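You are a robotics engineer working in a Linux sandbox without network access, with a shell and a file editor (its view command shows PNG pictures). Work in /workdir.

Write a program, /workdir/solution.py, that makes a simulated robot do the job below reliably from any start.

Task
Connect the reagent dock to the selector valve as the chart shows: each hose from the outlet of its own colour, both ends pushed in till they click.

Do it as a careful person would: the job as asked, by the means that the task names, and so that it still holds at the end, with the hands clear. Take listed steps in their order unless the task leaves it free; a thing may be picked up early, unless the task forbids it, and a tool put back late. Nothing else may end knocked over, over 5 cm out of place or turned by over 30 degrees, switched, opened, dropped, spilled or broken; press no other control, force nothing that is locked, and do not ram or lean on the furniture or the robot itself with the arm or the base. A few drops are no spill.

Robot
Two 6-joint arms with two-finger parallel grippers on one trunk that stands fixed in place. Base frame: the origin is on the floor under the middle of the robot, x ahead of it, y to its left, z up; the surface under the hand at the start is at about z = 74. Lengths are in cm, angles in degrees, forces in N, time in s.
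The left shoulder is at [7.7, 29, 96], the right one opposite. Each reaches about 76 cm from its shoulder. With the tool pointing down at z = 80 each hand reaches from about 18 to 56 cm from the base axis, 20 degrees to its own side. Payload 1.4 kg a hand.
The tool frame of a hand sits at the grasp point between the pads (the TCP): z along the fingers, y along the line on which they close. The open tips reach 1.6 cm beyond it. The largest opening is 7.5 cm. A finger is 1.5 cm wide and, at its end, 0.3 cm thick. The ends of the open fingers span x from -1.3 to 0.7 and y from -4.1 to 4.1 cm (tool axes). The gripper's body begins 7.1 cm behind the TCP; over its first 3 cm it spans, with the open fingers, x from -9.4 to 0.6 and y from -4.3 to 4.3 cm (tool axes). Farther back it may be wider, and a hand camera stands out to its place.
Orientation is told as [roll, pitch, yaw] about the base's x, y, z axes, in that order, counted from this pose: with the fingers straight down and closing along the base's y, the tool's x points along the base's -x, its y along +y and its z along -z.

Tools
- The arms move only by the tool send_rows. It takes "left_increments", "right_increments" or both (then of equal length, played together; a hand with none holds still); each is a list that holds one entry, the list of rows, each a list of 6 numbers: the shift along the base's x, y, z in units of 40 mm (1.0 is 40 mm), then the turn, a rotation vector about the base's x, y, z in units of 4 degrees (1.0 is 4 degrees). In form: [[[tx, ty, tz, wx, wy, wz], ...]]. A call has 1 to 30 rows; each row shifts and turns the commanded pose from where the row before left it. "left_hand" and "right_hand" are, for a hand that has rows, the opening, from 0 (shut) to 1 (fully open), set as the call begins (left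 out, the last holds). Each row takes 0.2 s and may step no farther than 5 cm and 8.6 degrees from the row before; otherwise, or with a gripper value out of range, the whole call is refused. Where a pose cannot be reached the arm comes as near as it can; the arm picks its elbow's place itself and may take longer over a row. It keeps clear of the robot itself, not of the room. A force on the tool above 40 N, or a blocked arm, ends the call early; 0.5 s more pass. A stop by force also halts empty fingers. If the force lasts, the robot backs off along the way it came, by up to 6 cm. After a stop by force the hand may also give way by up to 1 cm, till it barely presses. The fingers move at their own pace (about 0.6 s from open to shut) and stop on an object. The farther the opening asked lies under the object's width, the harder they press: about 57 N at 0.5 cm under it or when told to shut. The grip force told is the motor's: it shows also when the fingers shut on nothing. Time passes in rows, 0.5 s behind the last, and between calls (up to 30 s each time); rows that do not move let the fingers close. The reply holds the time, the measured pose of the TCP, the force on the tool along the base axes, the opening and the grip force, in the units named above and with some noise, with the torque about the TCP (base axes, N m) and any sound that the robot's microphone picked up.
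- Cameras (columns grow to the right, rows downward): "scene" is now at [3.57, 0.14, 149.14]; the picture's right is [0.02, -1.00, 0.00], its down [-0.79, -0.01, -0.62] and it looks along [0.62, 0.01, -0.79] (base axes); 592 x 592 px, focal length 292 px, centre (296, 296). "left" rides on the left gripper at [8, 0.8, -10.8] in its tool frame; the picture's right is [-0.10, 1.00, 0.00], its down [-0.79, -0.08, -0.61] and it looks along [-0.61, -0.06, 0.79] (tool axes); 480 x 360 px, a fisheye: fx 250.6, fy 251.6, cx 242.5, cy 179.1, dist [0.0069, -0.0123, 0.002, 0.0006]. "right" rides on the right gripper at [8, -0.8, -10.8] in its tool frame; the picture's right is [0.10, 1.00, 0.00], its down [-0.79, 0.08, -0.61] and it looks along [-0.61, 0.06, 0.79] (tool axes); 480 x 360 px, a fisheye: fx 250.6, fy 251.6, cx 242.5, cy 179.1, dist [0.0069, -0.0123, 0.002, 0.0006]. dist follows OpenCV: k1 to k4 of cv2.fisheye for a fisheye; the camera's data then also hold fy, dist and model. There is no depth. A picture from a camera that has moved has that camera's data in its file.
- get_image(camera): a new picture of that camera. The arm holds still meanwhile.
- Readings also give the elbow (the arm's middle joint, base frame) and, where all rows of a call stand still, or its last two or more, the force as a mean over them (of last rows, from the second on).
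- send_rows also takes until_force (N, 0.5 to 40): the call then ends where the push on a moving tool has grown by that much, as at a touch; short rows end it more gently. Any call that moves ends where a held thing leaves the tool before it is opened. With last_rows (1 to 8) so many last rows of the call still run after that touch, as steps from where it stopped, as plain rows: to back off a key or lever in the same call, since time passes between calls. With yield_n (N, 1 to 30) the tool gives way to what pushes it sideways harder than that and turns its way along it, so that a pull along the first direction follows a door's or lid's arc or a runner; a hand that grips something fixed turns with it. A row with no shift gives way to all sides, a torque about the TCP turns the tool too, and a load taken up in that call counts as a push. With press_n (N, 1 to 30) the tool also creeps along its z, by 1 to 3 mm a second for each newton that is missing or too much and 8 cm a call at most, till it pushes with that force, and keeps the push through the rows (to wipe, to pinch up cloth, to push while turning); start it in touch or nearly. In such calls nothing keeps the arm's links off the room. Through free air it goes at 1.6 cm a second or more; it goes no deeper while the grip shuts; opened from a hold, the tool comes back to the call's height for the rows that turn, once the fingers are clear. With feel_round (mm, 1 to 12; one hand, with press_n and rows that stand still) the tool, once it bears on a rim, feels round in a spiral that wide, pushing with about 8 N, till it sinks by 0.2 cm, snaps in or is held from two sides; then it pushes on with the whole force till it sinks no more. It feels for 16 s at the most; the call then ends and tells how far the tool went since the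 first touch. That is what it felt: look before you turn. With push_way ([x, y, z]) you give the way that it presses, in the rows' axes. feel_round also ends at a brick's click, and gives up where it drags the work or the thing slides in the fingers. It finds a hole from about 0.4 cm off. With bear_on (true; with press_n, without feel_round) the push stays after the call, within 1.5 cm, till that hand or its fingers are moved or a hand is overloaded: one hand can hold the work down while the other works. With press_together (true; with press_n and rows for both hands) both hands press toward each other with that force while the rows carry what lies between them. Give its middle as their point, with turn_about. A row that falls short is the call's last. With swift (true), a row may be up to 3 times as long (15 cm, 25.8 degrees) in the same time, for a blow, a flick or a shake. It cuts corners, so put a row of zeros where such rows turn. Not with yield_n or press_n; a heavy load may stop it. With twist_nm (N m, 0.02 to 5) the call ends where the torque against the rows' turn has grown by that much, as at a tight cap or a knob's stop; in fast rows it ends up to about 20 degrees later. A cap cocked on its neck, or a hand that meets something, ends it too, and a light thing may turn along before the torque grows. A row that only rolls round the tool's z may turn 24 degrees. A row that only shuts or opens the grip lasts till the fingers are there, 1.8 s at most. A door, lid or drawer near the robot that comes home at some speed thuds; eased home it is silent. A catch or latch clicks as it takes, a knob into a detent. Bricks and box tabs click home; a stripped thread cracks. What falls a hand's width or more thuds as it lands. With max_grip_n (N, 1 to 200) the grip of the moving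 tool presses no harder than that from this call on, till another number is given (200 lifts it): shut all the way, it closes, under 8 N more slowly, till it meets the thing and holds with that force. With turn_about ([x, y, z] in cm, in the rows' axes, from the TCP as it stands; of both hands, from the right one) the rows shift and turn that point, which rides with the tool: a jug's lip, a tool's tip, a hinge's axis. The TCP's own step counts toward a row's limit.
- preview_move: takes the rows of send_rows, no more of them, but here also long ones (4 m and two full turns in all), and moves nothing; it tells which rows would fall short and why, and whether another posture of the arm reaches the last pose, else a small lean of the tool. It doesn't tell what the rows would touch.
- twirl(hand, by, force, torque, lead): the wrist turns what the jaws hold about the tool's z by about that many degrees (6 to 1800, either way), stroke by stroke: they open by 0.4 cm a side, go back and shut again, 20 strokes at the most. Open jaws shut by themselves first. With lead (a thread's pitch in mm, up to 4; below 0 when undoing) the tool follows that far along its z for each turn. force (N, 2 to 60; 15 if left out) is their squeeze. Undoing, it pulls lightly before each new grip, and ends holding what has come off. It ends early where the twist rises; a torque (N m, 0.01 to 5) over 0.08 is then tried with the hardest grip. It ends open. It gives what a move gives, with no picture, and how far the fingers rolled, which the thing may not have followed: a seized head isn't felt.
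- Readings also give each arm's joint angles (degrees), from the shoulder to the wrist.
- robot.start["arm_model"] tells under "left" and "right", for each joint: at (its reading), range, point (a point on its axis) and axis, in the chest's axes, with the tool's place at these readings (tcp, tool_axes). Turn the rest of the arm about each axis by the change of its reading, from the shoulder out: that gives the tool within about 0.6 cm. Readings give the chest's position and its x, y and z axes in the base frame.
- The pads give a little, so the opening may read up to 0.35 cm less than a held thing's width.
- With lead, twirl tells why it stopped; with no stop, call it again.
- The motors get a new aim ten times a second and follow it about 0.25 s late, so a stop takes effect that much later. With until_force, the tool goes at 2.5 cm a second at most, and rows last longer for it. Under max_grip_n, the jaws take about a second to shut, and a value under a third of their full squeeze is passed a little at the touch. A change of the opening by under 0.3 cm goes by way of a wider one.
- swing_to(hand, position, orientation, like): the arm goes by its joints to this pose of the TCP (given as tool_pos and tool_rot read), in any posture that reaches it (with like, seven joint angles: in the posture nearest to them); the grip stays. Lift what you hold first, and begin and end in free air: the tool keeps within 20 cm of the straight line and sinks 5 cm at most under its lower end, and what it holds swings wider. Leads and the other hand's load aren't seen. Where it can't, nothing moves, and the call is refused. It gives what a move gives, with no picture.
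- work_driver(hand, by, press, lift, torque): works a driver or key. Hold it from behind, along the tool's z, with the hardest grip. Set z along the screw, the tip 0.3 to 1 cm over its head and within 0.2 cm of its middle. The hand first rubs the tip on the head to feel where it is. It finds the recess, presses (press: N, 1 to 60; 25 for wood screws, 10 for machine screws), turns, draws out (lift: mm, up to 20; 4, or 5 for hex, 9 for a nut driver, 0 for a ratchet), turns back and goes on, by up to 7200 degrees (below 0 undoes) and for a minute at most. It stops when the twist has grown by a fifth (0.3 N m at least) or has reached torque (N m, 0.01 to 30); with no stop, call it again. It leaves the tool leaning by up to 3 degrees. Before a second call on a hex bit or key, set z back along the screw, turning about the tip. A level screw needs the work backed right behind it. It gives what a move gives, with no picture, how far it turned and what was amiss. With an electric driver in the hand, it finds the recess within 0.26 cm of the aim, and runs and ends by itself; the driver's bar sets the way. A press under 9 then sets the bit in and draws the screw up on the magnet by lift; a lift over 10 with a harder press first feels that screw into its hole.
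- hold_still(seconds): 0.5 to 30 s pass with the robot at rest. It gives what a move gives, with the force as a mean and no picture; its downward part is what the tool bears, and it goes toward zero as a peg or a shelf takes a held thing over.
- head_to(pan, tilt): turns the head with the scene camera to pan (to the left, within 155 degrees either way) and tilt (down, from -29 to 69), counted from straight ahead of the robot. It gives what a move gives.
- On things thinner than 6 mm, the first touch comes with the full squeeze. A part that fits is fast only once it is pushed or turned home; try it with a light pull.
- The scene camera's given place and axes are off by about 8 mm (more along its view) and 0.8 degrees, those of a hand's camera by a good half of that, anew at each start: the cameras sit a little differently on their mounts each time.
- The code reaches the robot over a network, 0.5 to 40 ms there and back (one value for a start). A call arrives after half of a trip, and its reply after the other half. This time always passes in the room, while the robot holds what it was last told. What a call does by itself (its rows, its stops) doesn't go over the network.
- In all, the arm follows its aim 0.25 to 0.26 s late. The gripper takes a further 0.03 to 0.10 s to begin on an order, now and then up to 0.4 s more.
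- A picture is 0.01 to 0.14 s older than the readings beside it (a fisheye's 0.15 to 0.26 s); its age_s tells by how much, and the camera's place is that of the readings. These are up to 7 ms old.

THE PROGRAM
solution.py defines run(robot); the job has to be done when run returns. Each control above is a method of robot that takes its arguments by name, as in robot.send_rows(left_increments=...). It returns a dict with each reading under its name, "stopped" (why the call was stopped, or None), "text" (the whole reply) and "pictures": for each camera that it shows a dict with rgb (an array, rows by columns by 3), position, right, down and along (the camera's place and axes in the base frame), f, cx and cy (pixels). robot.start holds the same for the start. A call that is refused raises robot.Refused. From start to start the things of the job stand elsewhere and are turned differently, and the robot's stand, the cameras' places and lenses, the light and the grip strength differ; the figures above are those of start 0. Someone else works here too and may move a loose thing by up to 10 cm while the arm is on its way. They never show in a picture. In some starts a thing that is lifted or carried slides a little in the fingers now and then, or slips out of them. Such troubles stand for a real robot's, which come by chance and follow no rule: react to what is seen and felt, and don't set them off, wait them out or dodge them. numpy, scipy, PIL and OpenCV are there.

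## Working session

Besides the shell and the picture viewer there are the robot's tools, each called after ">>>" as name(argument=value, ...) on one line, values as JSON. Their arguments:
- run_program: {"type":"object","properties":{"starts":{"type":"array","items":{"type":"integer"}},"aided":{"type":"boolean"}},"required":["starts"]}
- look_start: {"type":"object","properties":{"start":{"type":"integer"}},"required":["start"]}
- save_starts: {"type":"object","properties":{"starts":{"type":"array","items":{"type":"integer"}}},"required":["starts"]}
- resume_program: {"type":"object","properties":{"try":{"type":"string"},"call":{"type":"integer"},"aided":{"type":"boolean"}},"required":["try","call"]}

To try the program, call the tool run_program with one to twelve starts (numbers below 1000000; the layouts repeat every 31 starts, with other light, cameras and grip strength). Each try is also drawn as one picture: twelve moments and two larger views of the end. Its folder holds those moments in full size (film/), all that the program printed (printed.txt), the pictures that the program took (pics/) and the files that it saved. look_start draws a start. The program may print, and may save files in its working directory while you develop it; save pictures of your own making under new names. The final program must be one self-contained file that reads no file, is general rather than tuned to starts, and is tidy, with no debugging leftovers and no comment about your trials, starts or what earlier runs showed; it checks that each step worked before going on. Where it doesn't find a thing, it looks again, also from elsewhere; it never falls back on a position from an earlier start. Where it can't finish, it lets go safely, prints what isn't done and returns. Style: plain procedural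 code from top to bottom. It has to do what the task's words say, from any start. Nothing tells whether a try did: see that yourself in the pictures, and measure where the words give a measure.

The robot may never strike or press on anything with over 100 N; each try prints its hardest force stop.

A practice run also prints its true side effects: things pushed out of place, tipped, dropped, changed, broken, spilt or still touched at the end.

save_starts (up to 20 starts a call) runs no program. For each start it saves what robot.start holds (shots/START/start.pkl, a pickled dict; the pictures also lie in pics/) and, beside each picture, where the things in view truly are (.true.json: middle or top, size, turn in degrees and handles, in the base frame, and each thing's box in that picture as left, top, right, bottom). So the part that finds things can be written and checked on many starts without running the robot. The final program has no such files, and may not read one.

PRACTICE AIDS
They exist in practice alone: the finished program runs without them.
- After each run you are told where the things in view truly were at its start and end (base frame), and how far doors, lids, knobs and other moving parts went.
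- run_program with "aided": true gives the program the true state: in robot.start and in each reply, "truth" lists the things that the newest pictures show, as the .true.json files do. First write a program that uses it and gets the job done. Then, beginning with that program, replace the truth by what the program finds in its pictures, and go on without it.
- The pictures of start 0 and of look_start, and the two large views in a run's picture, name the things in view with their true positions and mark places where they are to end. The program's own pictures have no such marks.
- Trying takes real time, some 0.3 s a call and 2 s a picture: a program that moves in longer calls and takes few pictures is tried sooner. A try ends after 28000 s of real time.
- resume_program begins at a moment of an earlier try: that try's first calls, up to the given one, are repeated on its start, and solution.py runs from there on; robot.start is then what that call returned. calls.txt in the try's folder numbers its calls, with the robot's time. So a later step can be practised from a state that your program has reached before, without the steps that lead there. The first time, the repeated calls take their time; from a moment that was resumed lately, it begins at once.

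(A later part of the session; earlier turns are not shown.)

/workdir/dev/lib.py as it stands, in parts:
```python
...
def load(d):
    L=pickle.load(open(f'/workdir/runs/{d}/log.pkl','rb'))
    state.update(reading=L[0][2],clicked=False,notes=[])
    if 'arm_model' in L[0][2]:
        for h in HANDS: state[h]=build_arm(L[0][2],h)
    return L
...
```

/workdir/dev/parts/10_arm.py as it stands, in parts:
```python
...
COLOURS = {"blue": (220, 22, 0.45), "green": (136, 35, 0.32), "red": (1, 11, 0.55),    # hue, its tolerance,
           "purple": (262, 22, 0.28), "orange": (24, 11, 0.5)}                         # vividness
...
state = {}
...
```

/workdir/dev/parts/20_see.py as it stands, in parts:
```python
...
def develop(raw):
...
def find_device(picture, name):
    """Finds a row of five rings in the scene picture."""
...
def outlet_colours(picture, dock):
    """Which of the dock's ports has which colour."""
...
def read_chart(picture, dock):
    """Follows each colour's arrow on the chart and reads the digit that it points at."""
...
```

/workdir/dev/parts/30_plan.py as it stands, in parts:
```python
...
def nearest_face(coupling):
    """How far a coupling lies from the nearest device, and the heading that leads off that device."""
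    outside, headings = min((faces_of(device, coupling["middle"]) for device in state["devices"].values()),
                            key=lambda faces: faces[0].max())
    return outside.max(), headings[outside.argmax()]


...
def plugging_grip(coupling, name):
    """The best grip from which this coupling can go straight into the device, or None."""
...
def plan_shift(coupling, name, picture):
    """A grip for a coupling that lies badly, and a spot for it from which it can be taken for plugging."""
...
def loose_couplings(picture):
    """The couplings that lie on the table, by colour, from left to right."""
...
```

View /workdir/v/a.png

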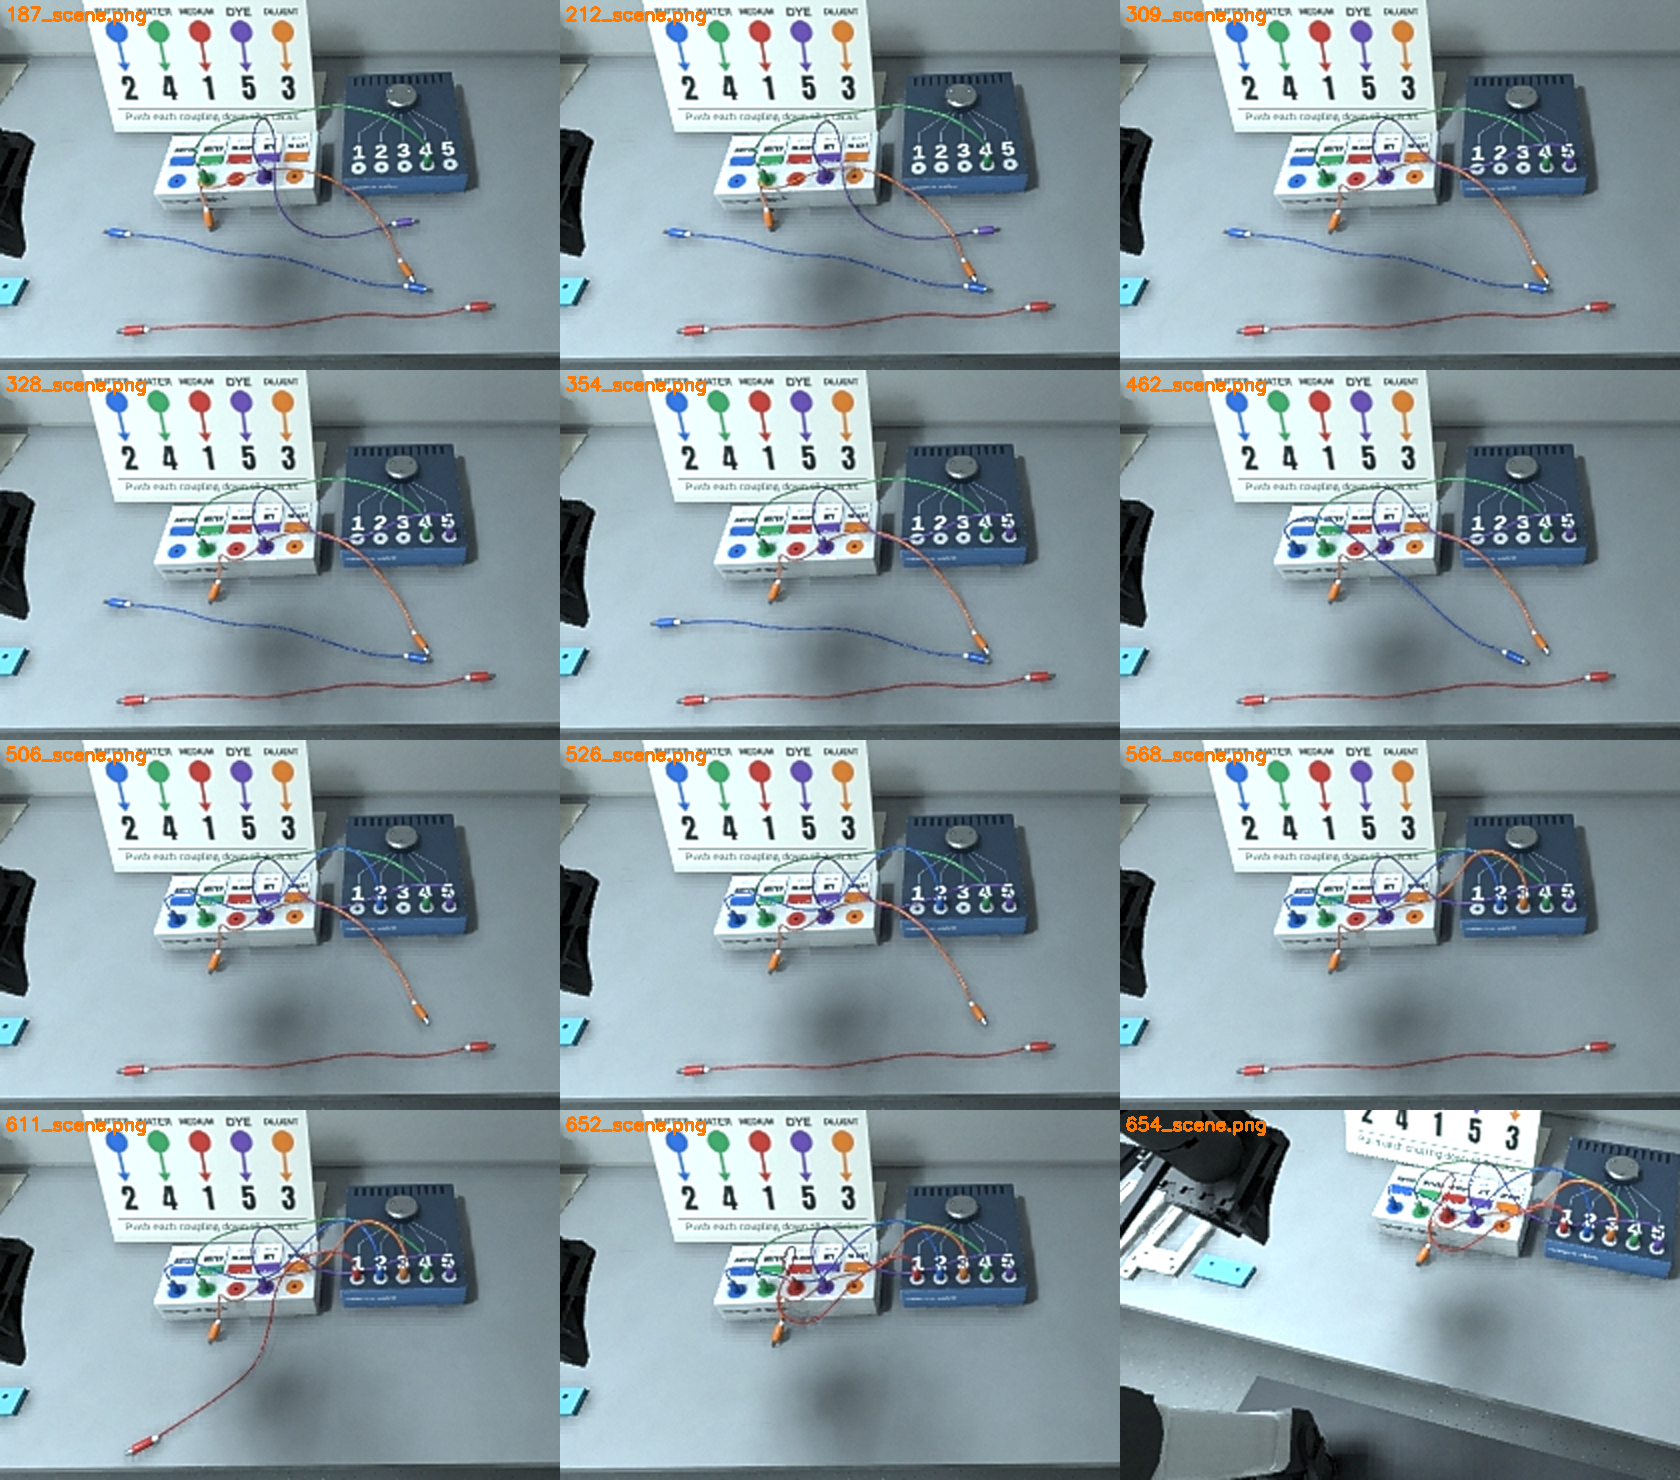

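```bash
cd /workdir; python3 - <<'EOF'
import cv2,glob,numpy as np
fs=sorted(glob.glob('/workdir/runs/053_start628442/pics/*.png'),key=lambda f:int(f.split('/')[-1].split('_')[0]))
fs=[f for f in fs if 12<=int(f.split('/')[-1].split('_')[0])<=141]
print([f.split('/')[-1][:-4] for f in fs])
ims=[]
for f in fs:
    im=cv2.imread(f)
    if 'scene' in f: im=cv2.resize(im[215:425,90:370],(480,360),interpolation=cv2.INTER_CUBIC)
    im=cv2.resize((255*(im/255.)**.75).astype(np.uint8),(360,270))
    cv2.putText(im,f.split('/')[-1],(5,20),0,0.5,(0,255,255),1); ims.append(im)
c=5
while len(ims)%c: ims.append(0*ims[0])
cv2.imwrite('/workdir/v/a.png',np.vstack([np.hstack(ims[i:i+c]) for i in range(0,len(ims),c)]))
EOF
```

```text
['012_scene', '016_left', '019_left', '025_left', '028_left', '041_scene', '045_right', '048_right', '054_right', '057_right', '063_right', '067_right', '070_right', '092_scene', '096_left', '099_left', '105_left', '107_left', '113_left', '116_left', '119_left', '141_scene']
```

View /workdir/v/a.png

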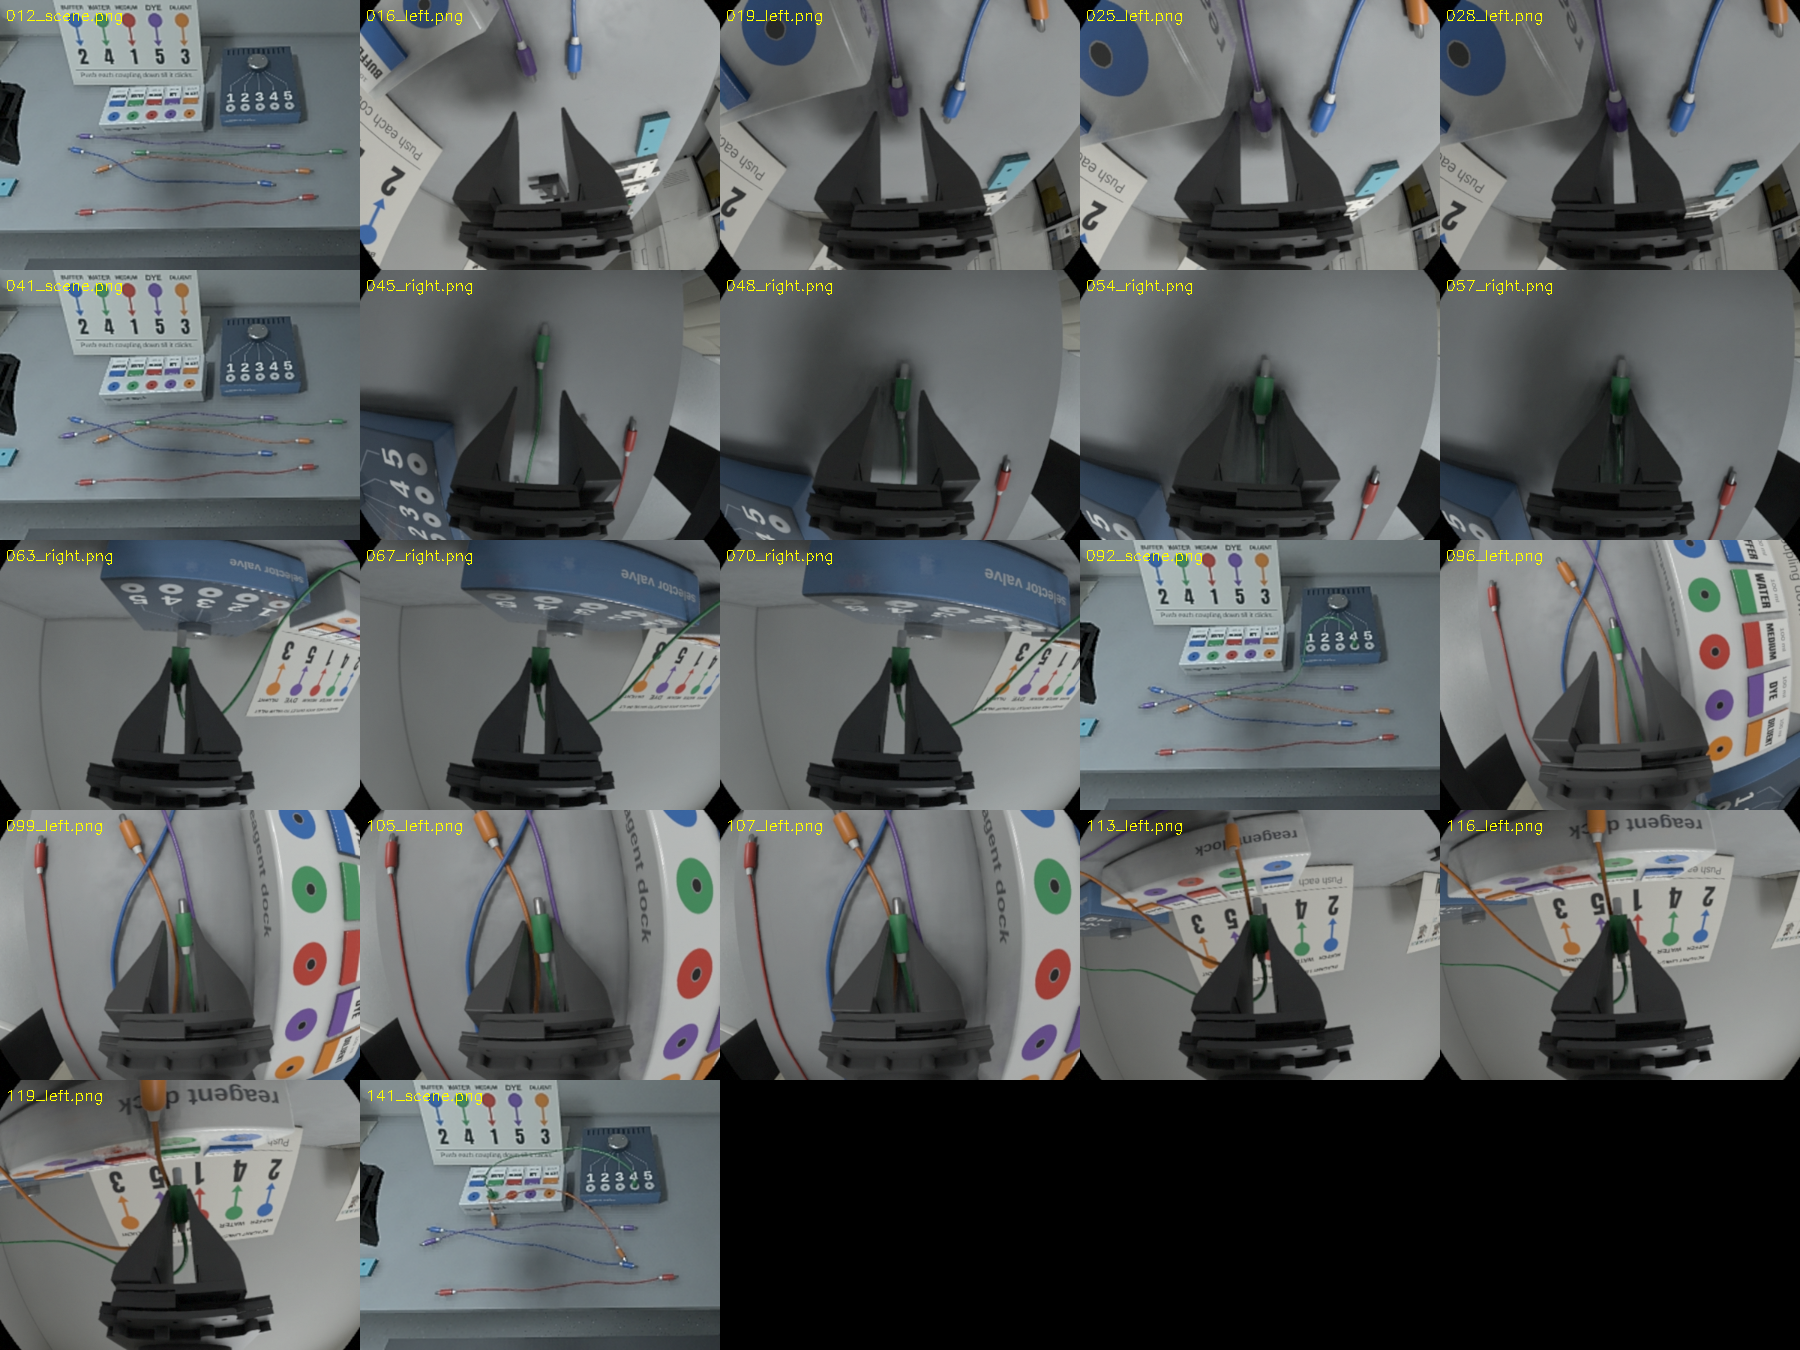

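```bash
cd /workdir; cat runs/053_start628442/pics/652_scene.json | head -c 600; echo; grep -h " off " runs/05[12]*/dbg.txt | awk '{print $5}' | python3 -c "
import sys,numpy as np; v=np.array([float(x) for x in sys.stdin]); print(len(v),np.percentile(v,[2,10,25,50,75,90,98]))"
cat > dev/t27.py <<'EOF'
exec(open('/workdir/dev/lib.py').read())
from PIL import Image
def pic(d,n):
    j=json.load(open(f'/workdir/runs/{d}/pics/{n}.json')); j['rgb']=np.array(Image.open(f'/workdir/runs/{d}/pics/{n}.png').convert('RGB')); return develop(j)
L=load('049_start103'); d='053_start628442'
p=pic(d,'010_scene'); dock,valve=find_device(p,'dock'),find_device(p,'valve'); dock['port'],valve['port']=outlet_colours(p,dock),read_chart(p,dock)
state.update(devices=dict(dock=dock,valve=valve),open={c:[] for c in COLOURS},tries=dict.fromkeys(COLOURS,2),crossings=[]); state['open']['orange']=['dock']
print(dock['middle'],dock['facing'])
for n in ('141_scene','309_scene','568_scene','652_scene','654_scene','657_scene','672_scene'):
    p=pic(d,n)
    for e in loose_couplings(p)['orange']:
        m=plan_shift(e,'dock',p)
        print(n,e['middle'],round(e['heading']),nearest_face(e),plugging_grip(e,'dock'),m and m[0])
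EOF
python3 dev/t27.py; ls runs/053_start628442/pics | grep png | awk -F_ '$1>500' | tr '\n' ' '
```

```text
{"position": [3.57, 0.01, 149.13], "right": [0.0009, -1.0, 0.0], "down": [-0.7877, -0.0007, -0.6161], "along": [0.6161, 0.0006, -0.7877], "f": 235.8, "cx": 296.0, "cy": 296.0, "age_s": 0.038}
284 [-0.3834 -0.22   -0.075   0.08    0.2325  0.5     0.7736]
[53.8 32.  80.2] 3.0
141_scene [38.8   1.25 74.7 ] -149 (np.float64(15.201249710189668), np.float64(182.0)) {'hand': 'left', 'tilt': 27.0, 'flip': False, 'lean': 0.0, 'cost': np.float64(0.30733010668649285)} {'hand': 'left', 'tilt': 0.0, 'flip': False, 'lean': 0.0, 'cost': 0.0}
309_scene [38.55 -1.   74.7 ] -149 (np.float64(15.52962128452507), np.float64(182.0)) {'hand': 'left', 'tilt': 27.0, 'flip': False, 'lean': 0.0, 'cost': np.float64(0.9334779174725654)} {'hand': 'left', 'tilt': 0.0, 'flip': False, 'lean': 0.0, 'cost': 0.0}
568_scene [48.05 36.25 74.7 ] -178 (np.float64(2.7196920108063534), np.float64(183.0)) None None
652_scene [47.55 35.5  74.7 ] -178 (np.float64(3.258258745365848), np.float64(183.0)) None None
654_scene [47.55 35.5  74.7 ] -179 (np.float64(3.258258745365848), np.float64(183.0)) None None
657_scene [48.05 35.75 74.7 ] -176 (np.float64(2.7458599889278252), np.float64(183.0)) None None
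672_scene [47.55 35.5  74.7 ] -179 (np.float64(3.258258745365848), np.float64(183.0)) None None
506_scene.png 509_left.png 513_left.png 519_left.png 521_left.png 526_scene.png 529_left.png 532_left.png 537_left.png 539_left.png 544_left.png 546_left.png 549_left.png 568_scene.png 571_right.png 574_right.png 579_right.png 581_right.png 586_right.png 588_right.png 590_right.png 611_scene.png 614_left.png 617_left.png 622_left.png 624_left.png 629_left.png 632_left.png 635_left.png 652_scene.png 654_scene.png 657_scene.png 660_left.png 665_left.png 667_left.png 672_scene.png 674_scene.png 677_scene.png 680_left.png 684_right.png 
```

```bash
cd /workdir && sha1sum solution.py dev/final_v1.py && wc -l solution.py dev/parts/* && cat dev/final.py
```

```text
ecc380b3147ff97a1e7dd5594ecaa5b9abe486d8  solution.py
ecc380b3147ff97a1e7dd5594ecaa5b9abe486d8  dev/final_v1.py
  1502 solution.py
   296 dev/parts/10_arm.py
   403 dev/parts/20_see.py
   235 dev/parts/30_plan.py
   621 dev/parts/40_act.py
    30 dev/parts/dbg.py
  3087 total
import glob,re,ast
src=''.join(open(f).read() for f in sorted(glob.glob('/workdir/dev/parts/[0-9]*.py')))
src='\n'.join(l for l in src.split('\n') if not l.rstrip().endswith('# DBG'))
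src=src.replace('for colour in COLOURS})\n\n\n    try:','for colour in COLOURS})\n    try:')
src=re.sub(r'\n+(# -{20,} .*)\n+',r'\n\n\n\1\n\n',src)
open('/workdir/solution.py','w').write(src.rstrip('\n')+'\n')
t=ast.parse(src)
loads={n.id for n in ast.walk(t) if isinstance(n,ast.Name) and isinstance(n.ctx,ast.Load)}
defs={n.name for n in t.body if isinstance(n,(ast.FunctionDef,ast.ClassDef))}|{n.id for s in t.body if isinstance(s,ast.Assign) for n in ast.walk(s) if isinstance(n,ast.Name) and isinstance(n.ctx,ast.Store)}|{(a.asname or a.name) for s in t.body if isinstance(s,(ast.Import,ast.ImportFrom)) for a in s.names}
print('unused',defs-loads)
import builtins
for f in [n for n in t.body if isinstance(n,ast.FunctionDef)]:
    st={n.id for n in ast.walk(f) if isinstance(n,ast.Name) and isinstance(n.ctx,ast.Store)}|{a.arg for n in ast.walk(f) if isinstance(n,ast.arguments) for a in n.args+([n.kwarg] if n.kwarg else [])}|{n.name for n in ast.walk(f) if isinstance(n,(ast.FunctionDef,ast.ExceptHandler)) and n is not f and n.name}
    ld={n.id for n in ast.walk(f) if isinstance(n,ast.Name) and isinstance(n.ctx,ast.Load)}
    if st-ld-{'_'}: print(f.name,'unused local',st-ld-{'_'})
    if ld-st-defs-set(dir(builtins)): print(f.name,'UNDEFINED',ld-st-defs-set(dir(builtins)))
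print('lines',src.count('\n'),'long',[i+1 for i,l in enumerate(src.split('\n')) if len(l)>120])
```

```bash
cd /workdir && sed -n 1,420p solution.py
```

```text
"""Connects the reagent dock to the selector valve as the chart shows.

The head camera finds both devices and reads the chart. Then, one coupling at a time, a hand pinches it on the
table, turns it upright, finds the port with its camera and by feel, and pushes till the click is heard.
A coupling that lies badly is first drawn to a better spot.
"""
from itertools import permutations

import cv2
import numpy as np
from scipy.ndimage import find_objects, label, map_coordinates
from scipy.optimize import least_squares, linear_sum_assignment
from scipy.spatial.transform import Rotation

# Lengths are in cm, angles in degrees, forces in N.
UP = np.array([0.0, 0.0, 1.0])
HANDS = ("left", "right")
SIDE = {"left": 1.0, "right": -1.0}
JOINTS = [0, 1, 3, 4, 5, 6]                                   # the joints that move
STIFFNESS = np.array([80.0, 80.0, 80.0, 10.0, 10.0, 10.0])    # N m per radian
DEAD_BAND = np.array([0.3, 1.4, 1.0, 1.25, 0.85, 0.85])        # how far friction makes a joint trail

TABLE = 74.0
TOP = 80.2                                                    # the top of the dock and of the valve
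COLOURS = {"blue": (220, 22, 0.45), "green": (136, 35, 0.32), "red": (1, 11, 0.55),    # hue, its tolerance,
           "purple": (262, 22, 0.28), "orange": (24, 11, 0.5)}                         # vividness
DEVICES = {"dock": dict(pitch=5.3, radius=1.58, front=2.8, depth=13.5, width=28.0),
           "valve": dict(pitch=4.3, radius=1.32, front=2.8, depth=28.0, width=23.0)}
RADIUS, BODY, NOSE = 0.7, 3.0, 1.2                            # a coupling's coloured body and its metal nose
SEEN_RADIUS, SEEN_BODY = 0.68, 2.9                            # how large its colour shows in a picture
NECK = 2.8                                                    # how far behind its middle the hose leaves its collar
FINGERTIP = np.array([0.7, 0.0, 1.6])                         # the fingers' corner that the camera sees (tool axes)
HOSE_REACH = 45.0                                             # how far from its port a free end can lie
PARK_PITCH = -15.0
CARTRIDGE = 4.36                                              # the width of a cartridge in the dock
TRIES = 20                                                    # the most steps spent on one hose
GRIP_TILT = 27.0                                              # the fingers point this far toward a held nose
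CLEAR = 91.0                                                  # the height at which a hand passes over everything
PARK = {"left": np.array([26.0, 38.0, 108.0]), "right": np.array([26.0, -32.0, 108.0])}

state = {}


class Trouble(Exception):
    """A step did not work and has to be tried anew."""


# ---------------------------------------------------------------- geometry

def unit(v):
    v = np.asarray(v, float)
    return v / (np.linalg.norm(v, axis=-1, keepdims=True) + 1e-12)


def turn(vector):
    return cv2.Rodrigues(np.radians(np.asarray(vector, float)))[0]


def turn_vector(matrix):
    return Rotation.from_matrix(matrix).as_rotvec(degrees=True)


def tool_axes(roll, pitch, yaw):
    return turn([0, 0, yaw]) @ turn([0, pitch, 0]) @ turn([roll, 0, 0]) @ np.diag([-1.0, 1.0, -1.0])


def level(heading):
    return np.array([np.cos(np.radians(heading)), np.sin(np.radians(heading)), 0.0])


def heading_of(v):
    return float(np.degrees(np.arctan2(v[1], v[0])))


def wrap(angle):
    return (angle + 180.0) % 360.0 - 180.0


# ---------------------------------------------------------------- the arms

def build_arm(start, hand):
    model = start["arm_model"][hand]
    chest = np.array(start["chest position"], float)
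    u, _, vt = np.linalg.svd(np.array(model["tool_axes"], float).T)
    arm = {key: np.array(model[key], float)[JOINTS] for key in ("at", "range", "point", "axis")}
    arm.update(point=arm["point"] + chest, axis=unit(arm["axis"]), tcp=np.array(model["tcp"]) + chest,
               axes=u @ vt, aim=arm["at"].copy(), band=np.array([DEAD_BAND, DEAD_BAND]), camera_shift=np.zeros(3),
               port_miss=np.array([-0.3, 0.0]), plugged=0)
    return arm


def forward(hand, q):
    """The tool's place, its axes and the Jacobian (cm and radians, per radian) at these joint angles."""
    arm = state[hand]
    axes, shift, points, pivots = np.eye(3), np.zeros(3), [], []
    for point, axis, angle in zip(arm["point"], arm["axis"], q - arm["at"]):
        points.append(axes @ point + shift)
        pivots.append(axes @ axis)
        step = turn(axis * angle)
        shift, axes = axes @ (point - step @ point) + shift, axes @ step
    place = axes @ arm["tcp"] + shift
    pivots = np.array(pivots)
    return place, axes @ arm["axes"], np.vstack([np.cross(pivots, place - np.array(points)).T, pivots.T])


def inverse(hand, place, axes, seed=None, margin=0.0, lever=20.0):
    """Joint angles for a tool pose, and by how much they miss it; a turn counts as its way at the lever's end."""
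    arm = state[hand]
    low, high = arm["range"][:, 0] + margin, arm["range"][:, 1] - margin
    q = np.clip(arm["at"] if seed is None else seed, low, high)
    weight = np.array([1.0, 1.0, 1.0, lever, lever, lever])
    best, least = q, np.inf
    for _ in range(40):
        now, now_axes, jacobian = forward(hand, q)
        error = np.r_[place - now, np.radians(turn_vector(axes @ now_axes.T))] * weight
        miss = float(np.linalg.norm(error))
        if miss < least:
            best, least = q, miss
        jacobian = jacobian * weight[:, None]
        descent = jacobian.T @ error
        jacobian[:, ((q <= low) & (descent < 0)) | ((q >= high) & (descent > 0))] = 0.0
        step = np.degrees(np.linalg.solve(jacobian.T @ jacobian + (0.5 + 2.0 * miss) * np.eye(6), jacobian.T @ error))
        if miss < 1e-3 or np.abs(step).max() < 1e-3:
            break
        q = np.clip(q + step * min(1.0, 25.0 / np.abs(step).max()), low, high)
    return best, least


def nearest(hand, place, axes, seed):
    """Joint angles for a tool pose; where it is out of reach, its place counts for more than its axes."""
    q, miss = inverse(hand, place, axes, seed, 1.0)
    return q if miss < 0.2 else inverse(hand, place, axes, q, 1.0, 4.0)[0]


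def tool_pose(hand):
    return np.array(state["reading"][hand + "_tool_pos"], float), tool_axes(*state["reading"][hand + "_tool_rot"])


def joints(hand):
    return np.array(state["reading"][hand + "_joint angles"], float)[JOINTS]


def posture(hand):
    """The joint angles at which the arm's model has the tool where it is read."""
    return inverse(hand, *tool_pose(hand), joints(hand))[0]


def gap(hand):
    return state["reading"][hand + "_finger_gap"]


def take_reply(reply):
    state["reading"] = reply
    heard = [line for line in reply["text"].lower().splitlines() if line.startswith("heard")]
    state["clicked"] |= any("snap" in line or "click" in line for line in heard)
    state["popped"] |= any("pop" in line for line in heard)
    return reply


def rows_through(hand, aims):
    """Rows that lead the commanded pose through these joint angles."""
    rows = []
    place, axes, _ = forward(hand, state[hand]["aim"])
    for q in aims:
        next_place, next_axes, _ = forward(hand, q)
        shift, spin = next_place - place, turn_vector(next_axes @ axes.T)
        count = int(np.ceil(max(np.linalg.norm(shift) / 4.9, np.linalg.norm(spin) / 8.5, 1e-6)))
        rows += [[float(v) for v in np.r_[shift, spin] / 4.0 / count]] * count
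        place, axes = next_place, next_axes
    return rows


def play(paths, rest=0, **options):
    """Leads one hand or both through lists of joint aims, then rests for so many rows."""
    rows = {hand: rows_through(hand, aims) for hand, aims in paths.items()}
    count = max(len(r) for r in rows.values()) + rest
    for first in range(0, count, 30):
        chunk = {hand + "_increments": [(r + [[0.0] * 6] * (count - len(r)))[first:first + 30]]
                 for hand, r in rows.items()}
        reply = take_reply(state["robot"].send_rows(**chunk, **options))
        if reply["stopped"]:
            for hand in paths:
                state[hand]["aim"] = posture(hand)
            raise Trouble("the arm was stopped: " + reply["stopped"])
    for hand, aims in paths.items():
        if len(aims):
            state[hand]["aim"] = np.array(aims[-1])


def line_to(hand, place, axes, seed, step=4.0):
    """Joint angles along a straight line from the pose at the seed angles."""
    start, start_axes, _ = forward(hand, seed)
    spin = turn_vector(axes @ start_axes.T)
    count = int(np.ceil(max(np.linalg.norm(place - start) / step, np.linalg.norm(spin) / 8.0, 1e-6)))
    path = []
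    for part in np.arange(1, count + 1) / count:
        seed = nearest(hand, start + part * (place - start), turn(spin * part) @ start_axes, seed)
        path.append(seed)
    return path


def with_lead(hand, start, path):
    """Adds to each joint angle the lead that friction will take off it."""
    arm = state[hand]
    aims = []
    for before, q in zip([start] + path[:-1], path):
        way = np.clip((q - before) / 0.12, -1.0, 1.0)
        aim = q + way * np.where(way > 0, arm["band"][0], arm["band"][1])
        aims.append(np.clip(aim, arm["range"][:, 0] + 0.3, arm["range"][:, 1] - 0.3))
    return aims


def go(hand, place, axes, step=4.0, rest=2, free=True, **options):
    """Moves the tool along a straight line; in free air the end's miss teaches the joints' friction."""
    arm = state[hand]
    start = posture(hand)
    path = line_to(hand, place, axes, start, step)
    play({hand: with_lead(hand, start, path)}, rest, **options)
    if free and rest >= 2:
        now = posture(hand)
        last = path[-1] - ([start] + path)[-2]
        for j in np.nonzero(np.abs(last) > 0.12)[0]:
            way = 0 if last[j] > 0 else 1
            short = (path[-1][j] - now[j]) * np.sign(last[j])
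            arm["band"][way, j] = np.clip(arm["band"][way, j] + 0.7 * short, 0.2 * DEAD_BAND[j], 2.0 * DEAD_BAND[j])


def settle(hand, place, axes, within=0.15, step=4.0):
    """Moves the tool to a pose, corrects once if it missed, and rests long enough for a sharp picture."""
    go(hand, place, axes, step, rest=3)
    if np.linalg.norm(tool_pose(hand)[0] - place) > within:
        go(hand, place, axes, step, rest=3)


def sweep_to(hand, place, axes, **options):
    """Moves through free air by the joints, which keeps them within their ranges while the tool turns far."""
    start = posture(hand)
    end = nearest(hand, place, axes, None)
    from_place = forward(hand, start)[0]
    count = int(np.ceil(max(np.linalg.norm(place - from_place) / 3.5, np.abs(end - start).max() / 6.0, 1e-6)))
    path = []
    for part in np.arange(1, count + 1) / count:
        q = start + part * (end - start)
        at, at_axes, _ = forward(hand, q)
        sag = from_place[2] + part * (place[2] - from_place[2]) - at[2]
        path.append(nearest(hand, at + sag * UP, at_axes, q) if sag > 0.5 else q)
    places = np.array([forward(hand, q)[0] for q in path])
    if np.linalg.norm(places[-1] - place) > 2.0 or places[:, 2].min() < min(from_place[2], place[2]) - 1.5:
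        raise Trouble("the %s arm has no free way to its next pose" % hand)
    play({hand: with_lead(hand, start, path)}, **options)


def push_lead(hand, q, force, at):
    """How far the soft joints must be led on for the tool to push with this force at this point (tool axes)."""
    _, axes, jacobian = forward(hand, q)
    return np.degrees(jacobian.T @ np.r_[force, np.cross(axes @ at, force)] / 100.0 / STIFFNESS)


def touch_down(hand, place, axes, out):
    """Lowers the tool to a place that should lie just under the table's top, and on till it meets something."""
    height = (tool_pose(hand)[0] - place) @ out
    borne, lead = None, np.zeros(3)
    for above in [*np.arange(0.7, height - 0.4, 1.0)[::-1], 0.0, -0.4, -0.8, -1.2]:
        go(hand, place + lead + above * out, axes, step=0.6, rest=1, free=False)
        force = state["reading"][hand + "_force"][2]
        off = tool_pose(hand)[0] - place - above * out
        held_up, astray = off @ out, off - (off @ out) * out
        if held_up + (force - (force if borne is None else borne)) / 25.0 > (0.35 if above <= 0 else 1.0):
            return
        borne = force if borne is None else borne
        lead = lead - np.clip(np.linalg.norm(astray) - 0.2, 0.0, 0.6) * unit(astray)


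def park(hand):
    """Takes the hand out of the scene camera's view; this also renews the knowledge of its commanded pose."""
    place, axes = PARK[hand], tool_axes(0, PARK_PITCH, 0)
    for _ in range(3):
        now, now_axes = tool_pose(hand)
        try:
            if now[2] < CLEAR:
                go(hand, now + (CLEAR - now[2]) * UP, now_axes, rest=0)
            sweep_to(hand, place - UP, axes, rest=1)
            break
        except Trouble as trouble:
            print("On the way aside:", trouble)
            go(hand, tool_pose(hand)[0] + 2.0 * UP - 2.0 * now_axes[:, 2], now_axes, **{hand + "_hand": 0.7})
    aim, _ = inverse(hand, place, axes)
    try:
        take_reply(state["robot"].swing_to(hand=hand, position=place.tolist(), orientation=[0.0, PARK_PITCH, 0.0],
                                           like=np.insert(aim, 2, 0.0).round(1).tolist()))
        state[hand]["aim"] = aim
    except state["robot"].Refused:
        sweep_to(hand, place, axes, rest=2)


# ---------------------------------------------------------------- pictures

def camera_axes(picture):
    return np.array([picture["right"], picture["down"], picture["along"]], float)


def to_pixels(picture, points):
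    seen = (np.asarray(points, float) - picture["position"]) @ camera_axes(picture).T
    x, y, z = seen[..., 0], seen[..., 1], seen[..., 2]
    if picture.get("model") == "fisheye":
        off = np.maximum(np.hypot(x, y), 1e-9)
        angle = np.arctan2(off, z)
        scale = angle * np.polyval([*picture["dist"][::-1], 1.0], angle ** 2) / off
    else:
        scale = 1.0 / np.maximum(z, 1e-3)
    return np.stack([picture["cx"] + picture["f"] * scale * x,
                     picture["cy"] + picture.get("fy", picture["f"]) * scale * y], -1)


def to_rays(picture, pixels):
    focal = [picture["f"], picture.get("fy", picture["f"])]
    flat = (np.asarray(pixels, float) - [picture["cx"], picture["cy"]]) / focal
    off = np.maximum(np.linalg.norm(flat, axis=-1, keepdims=True), 1e-9)
    angle = np.arctan(off)
    if picture.get("model") == "fisheye":
        for _ in range(6):
            angle = off / np.polyval([*picture["dist"][::-1], 1.0], angle ** 2)
    return np.concatenate([np.sin(angle) * flat / off, np.cos(angle)], -1) @ camera_axes(picture)


def sample(image, pixels):
    return map_coordinates(image, [pixels[..., 1], pixels[..., 0]], order=1, cval=np.nan)


def photo(camera):
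    """A new picture with its brightness and the share of each hose colour in every pixel."""
    picture = develop(state["robot"].get_image(camera=camera)["pictures"][camera])
    if camera in HANDS:
        picture["position"] += tool_pose(camera)[1] @ state[camera]["camera_shift"]
    return picture


def develop(raw):
    picture = dict(raw, position=np.array(raw["position"], float))
    rgb = raw["rgb"].astype(np.float32) + 4.0
    grey = rgb.mean(2)
    lit = (grey > np.percentile(grey, 35)) & (grey < 245) & (np.ptp(rgb, axis=2) < 0.3 * grey)
    rgb /= np.median(rgb[lit] / grey[lit, None], 0)
    red, green, blue = cv2.split(rgb)
    grey = rgb.mean(2)
    usual = np.median(grey[lit])
    across, along = (green - blue) / np.sqrt(3.0), (2.0 * red - green - blue) / 3.0
    hue = np.degrees(np.arctan2(cv2.GaussianBlur(across, (0, 0), 0.8), cv2.GaussianBlur(along, (0, 0), 0.8)))
    vivid = np.hypot(across, along) / (grey + 0.08 * usual)
    picture.update(grey=grey / usual, red=red / usual, share={})
    for colour, (its_hue, tolerance, its_vividness) in COLOURS.items():
        match = np.exp(-(wrap(hue - its_hue) / tolerance) ** 4)
        picture["share"][colour] = (np.minimum(vivid / its_vividness, 1.0) * match).astype(np.float32)
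    picture["coloured"] = np.max(list(picture["share"].values()), 0)
    return picture


def top_view(picture, image, low, high, height, cell):
    """An image laid out on a level plane, and the places of its cells."""
    x, y = np.meshgrid(np.arange(low[0], high[0], cell), np.arange(low[1], high[1], cell), indexing="ij")
    places = np.stack([x, y, np.full_like(x, height)], -1)
    return np.nan_to_num(sample(image, to_pixels(picture, places))).astype(np.float32), places


def stencil(reach, cell):
    return np.mgrid[-round(reach / cell):round(reach / cell) + 1, -round(reach / cell):round(reach / cell) + 1] * cell


def mean_over(view, mask):
    return cv2.filter2D(view, -1, mask.astype(np.float32) / mask.sum(), borderType=cv2.BORDER_CONSTANT)


def circle(count):
    return np.array([level(angle) for angle in np.arange(count) * 360.0 / count])


def fit_outline(image, outline, start, spread, reaches, contrast, tolerance):
    """Fits a pose to the edges at which the image falls off across an outline.

    outline(pose) gives the outline's pixels and their outward normals.
    Returns the pose and which of the outline's points found an edge where it puts them.
    """
    pose = np.array(start, float)
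    for reach in reaches:
        pixels, normals = outline(pose)
        steps = np.arange(-reach - 1.0, reach + 1.01, 0.25)
        values = sample(image, pixels[:, None] + normals[:, None] * steps[:, None])
        fall = np.nan_to_num(values[:, :-8] - values[:, 8:]) * np.isfinite(values).all(1)[:, None]
        peak, height = fall.argmax(1), fall.max(1)
        seen = (height > contrast) & (peak > 0) & (peak < fall.shape[1] - 1)
        weight = np.maximum(fall - 0.6 * height[:, None], 0) * (np.abs(np.arange(fall.shape[1]) - peak[:, None]) < 8)
        edges = pixels + normals * (weight @ steps[4:-4] / (weight.sum(1) + 1e-9))[:, None]

        def misses(trial):
            across = ((outline(trial)[0] - edges) * normals).sum(1)
            return np.r_[across * seen / (0.2 * reach), (trial - start) / spread]
        pose = least_squares(misses, pose, loss="cauchy", x_scale=spread, max_nfev=25).x
    return pose, seen & (np.abs(((outline(pose)[0] - edges) * normals).sum(1)) < tolerance)


# ---------------------------------------------------------------- the dock, the valve and the chart

def ring_image(picture, name):
    """An image in which the rings round this device's ports are bright."""
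    if name == "dock":
        return picture["coloured"]
    return np.minimum(picture["red"] * (1.0 - picture["coloured"]), 1.3) / 1.3


def ports_of(device):
    """The five ports, from left to right."""
    return device["middle"] + np.arange(-2, 3)[:, None] * device["pitch"] * level(device["facing"] - 90.0)


def find_device(picture, name):
    """Finds a row of five rings in the scene picture."""
    device, cell = dict(DEVICES[name], name=name), 0.2
    view, places = top_view(picture, ring_image(picture, name), (35, -55), (75, 60), TOP, cell)
    off = np.hypot(*stencil(3.0, cell)) / device["radius"]
    outside = (off > 1.25) & (off < 1.55)
```

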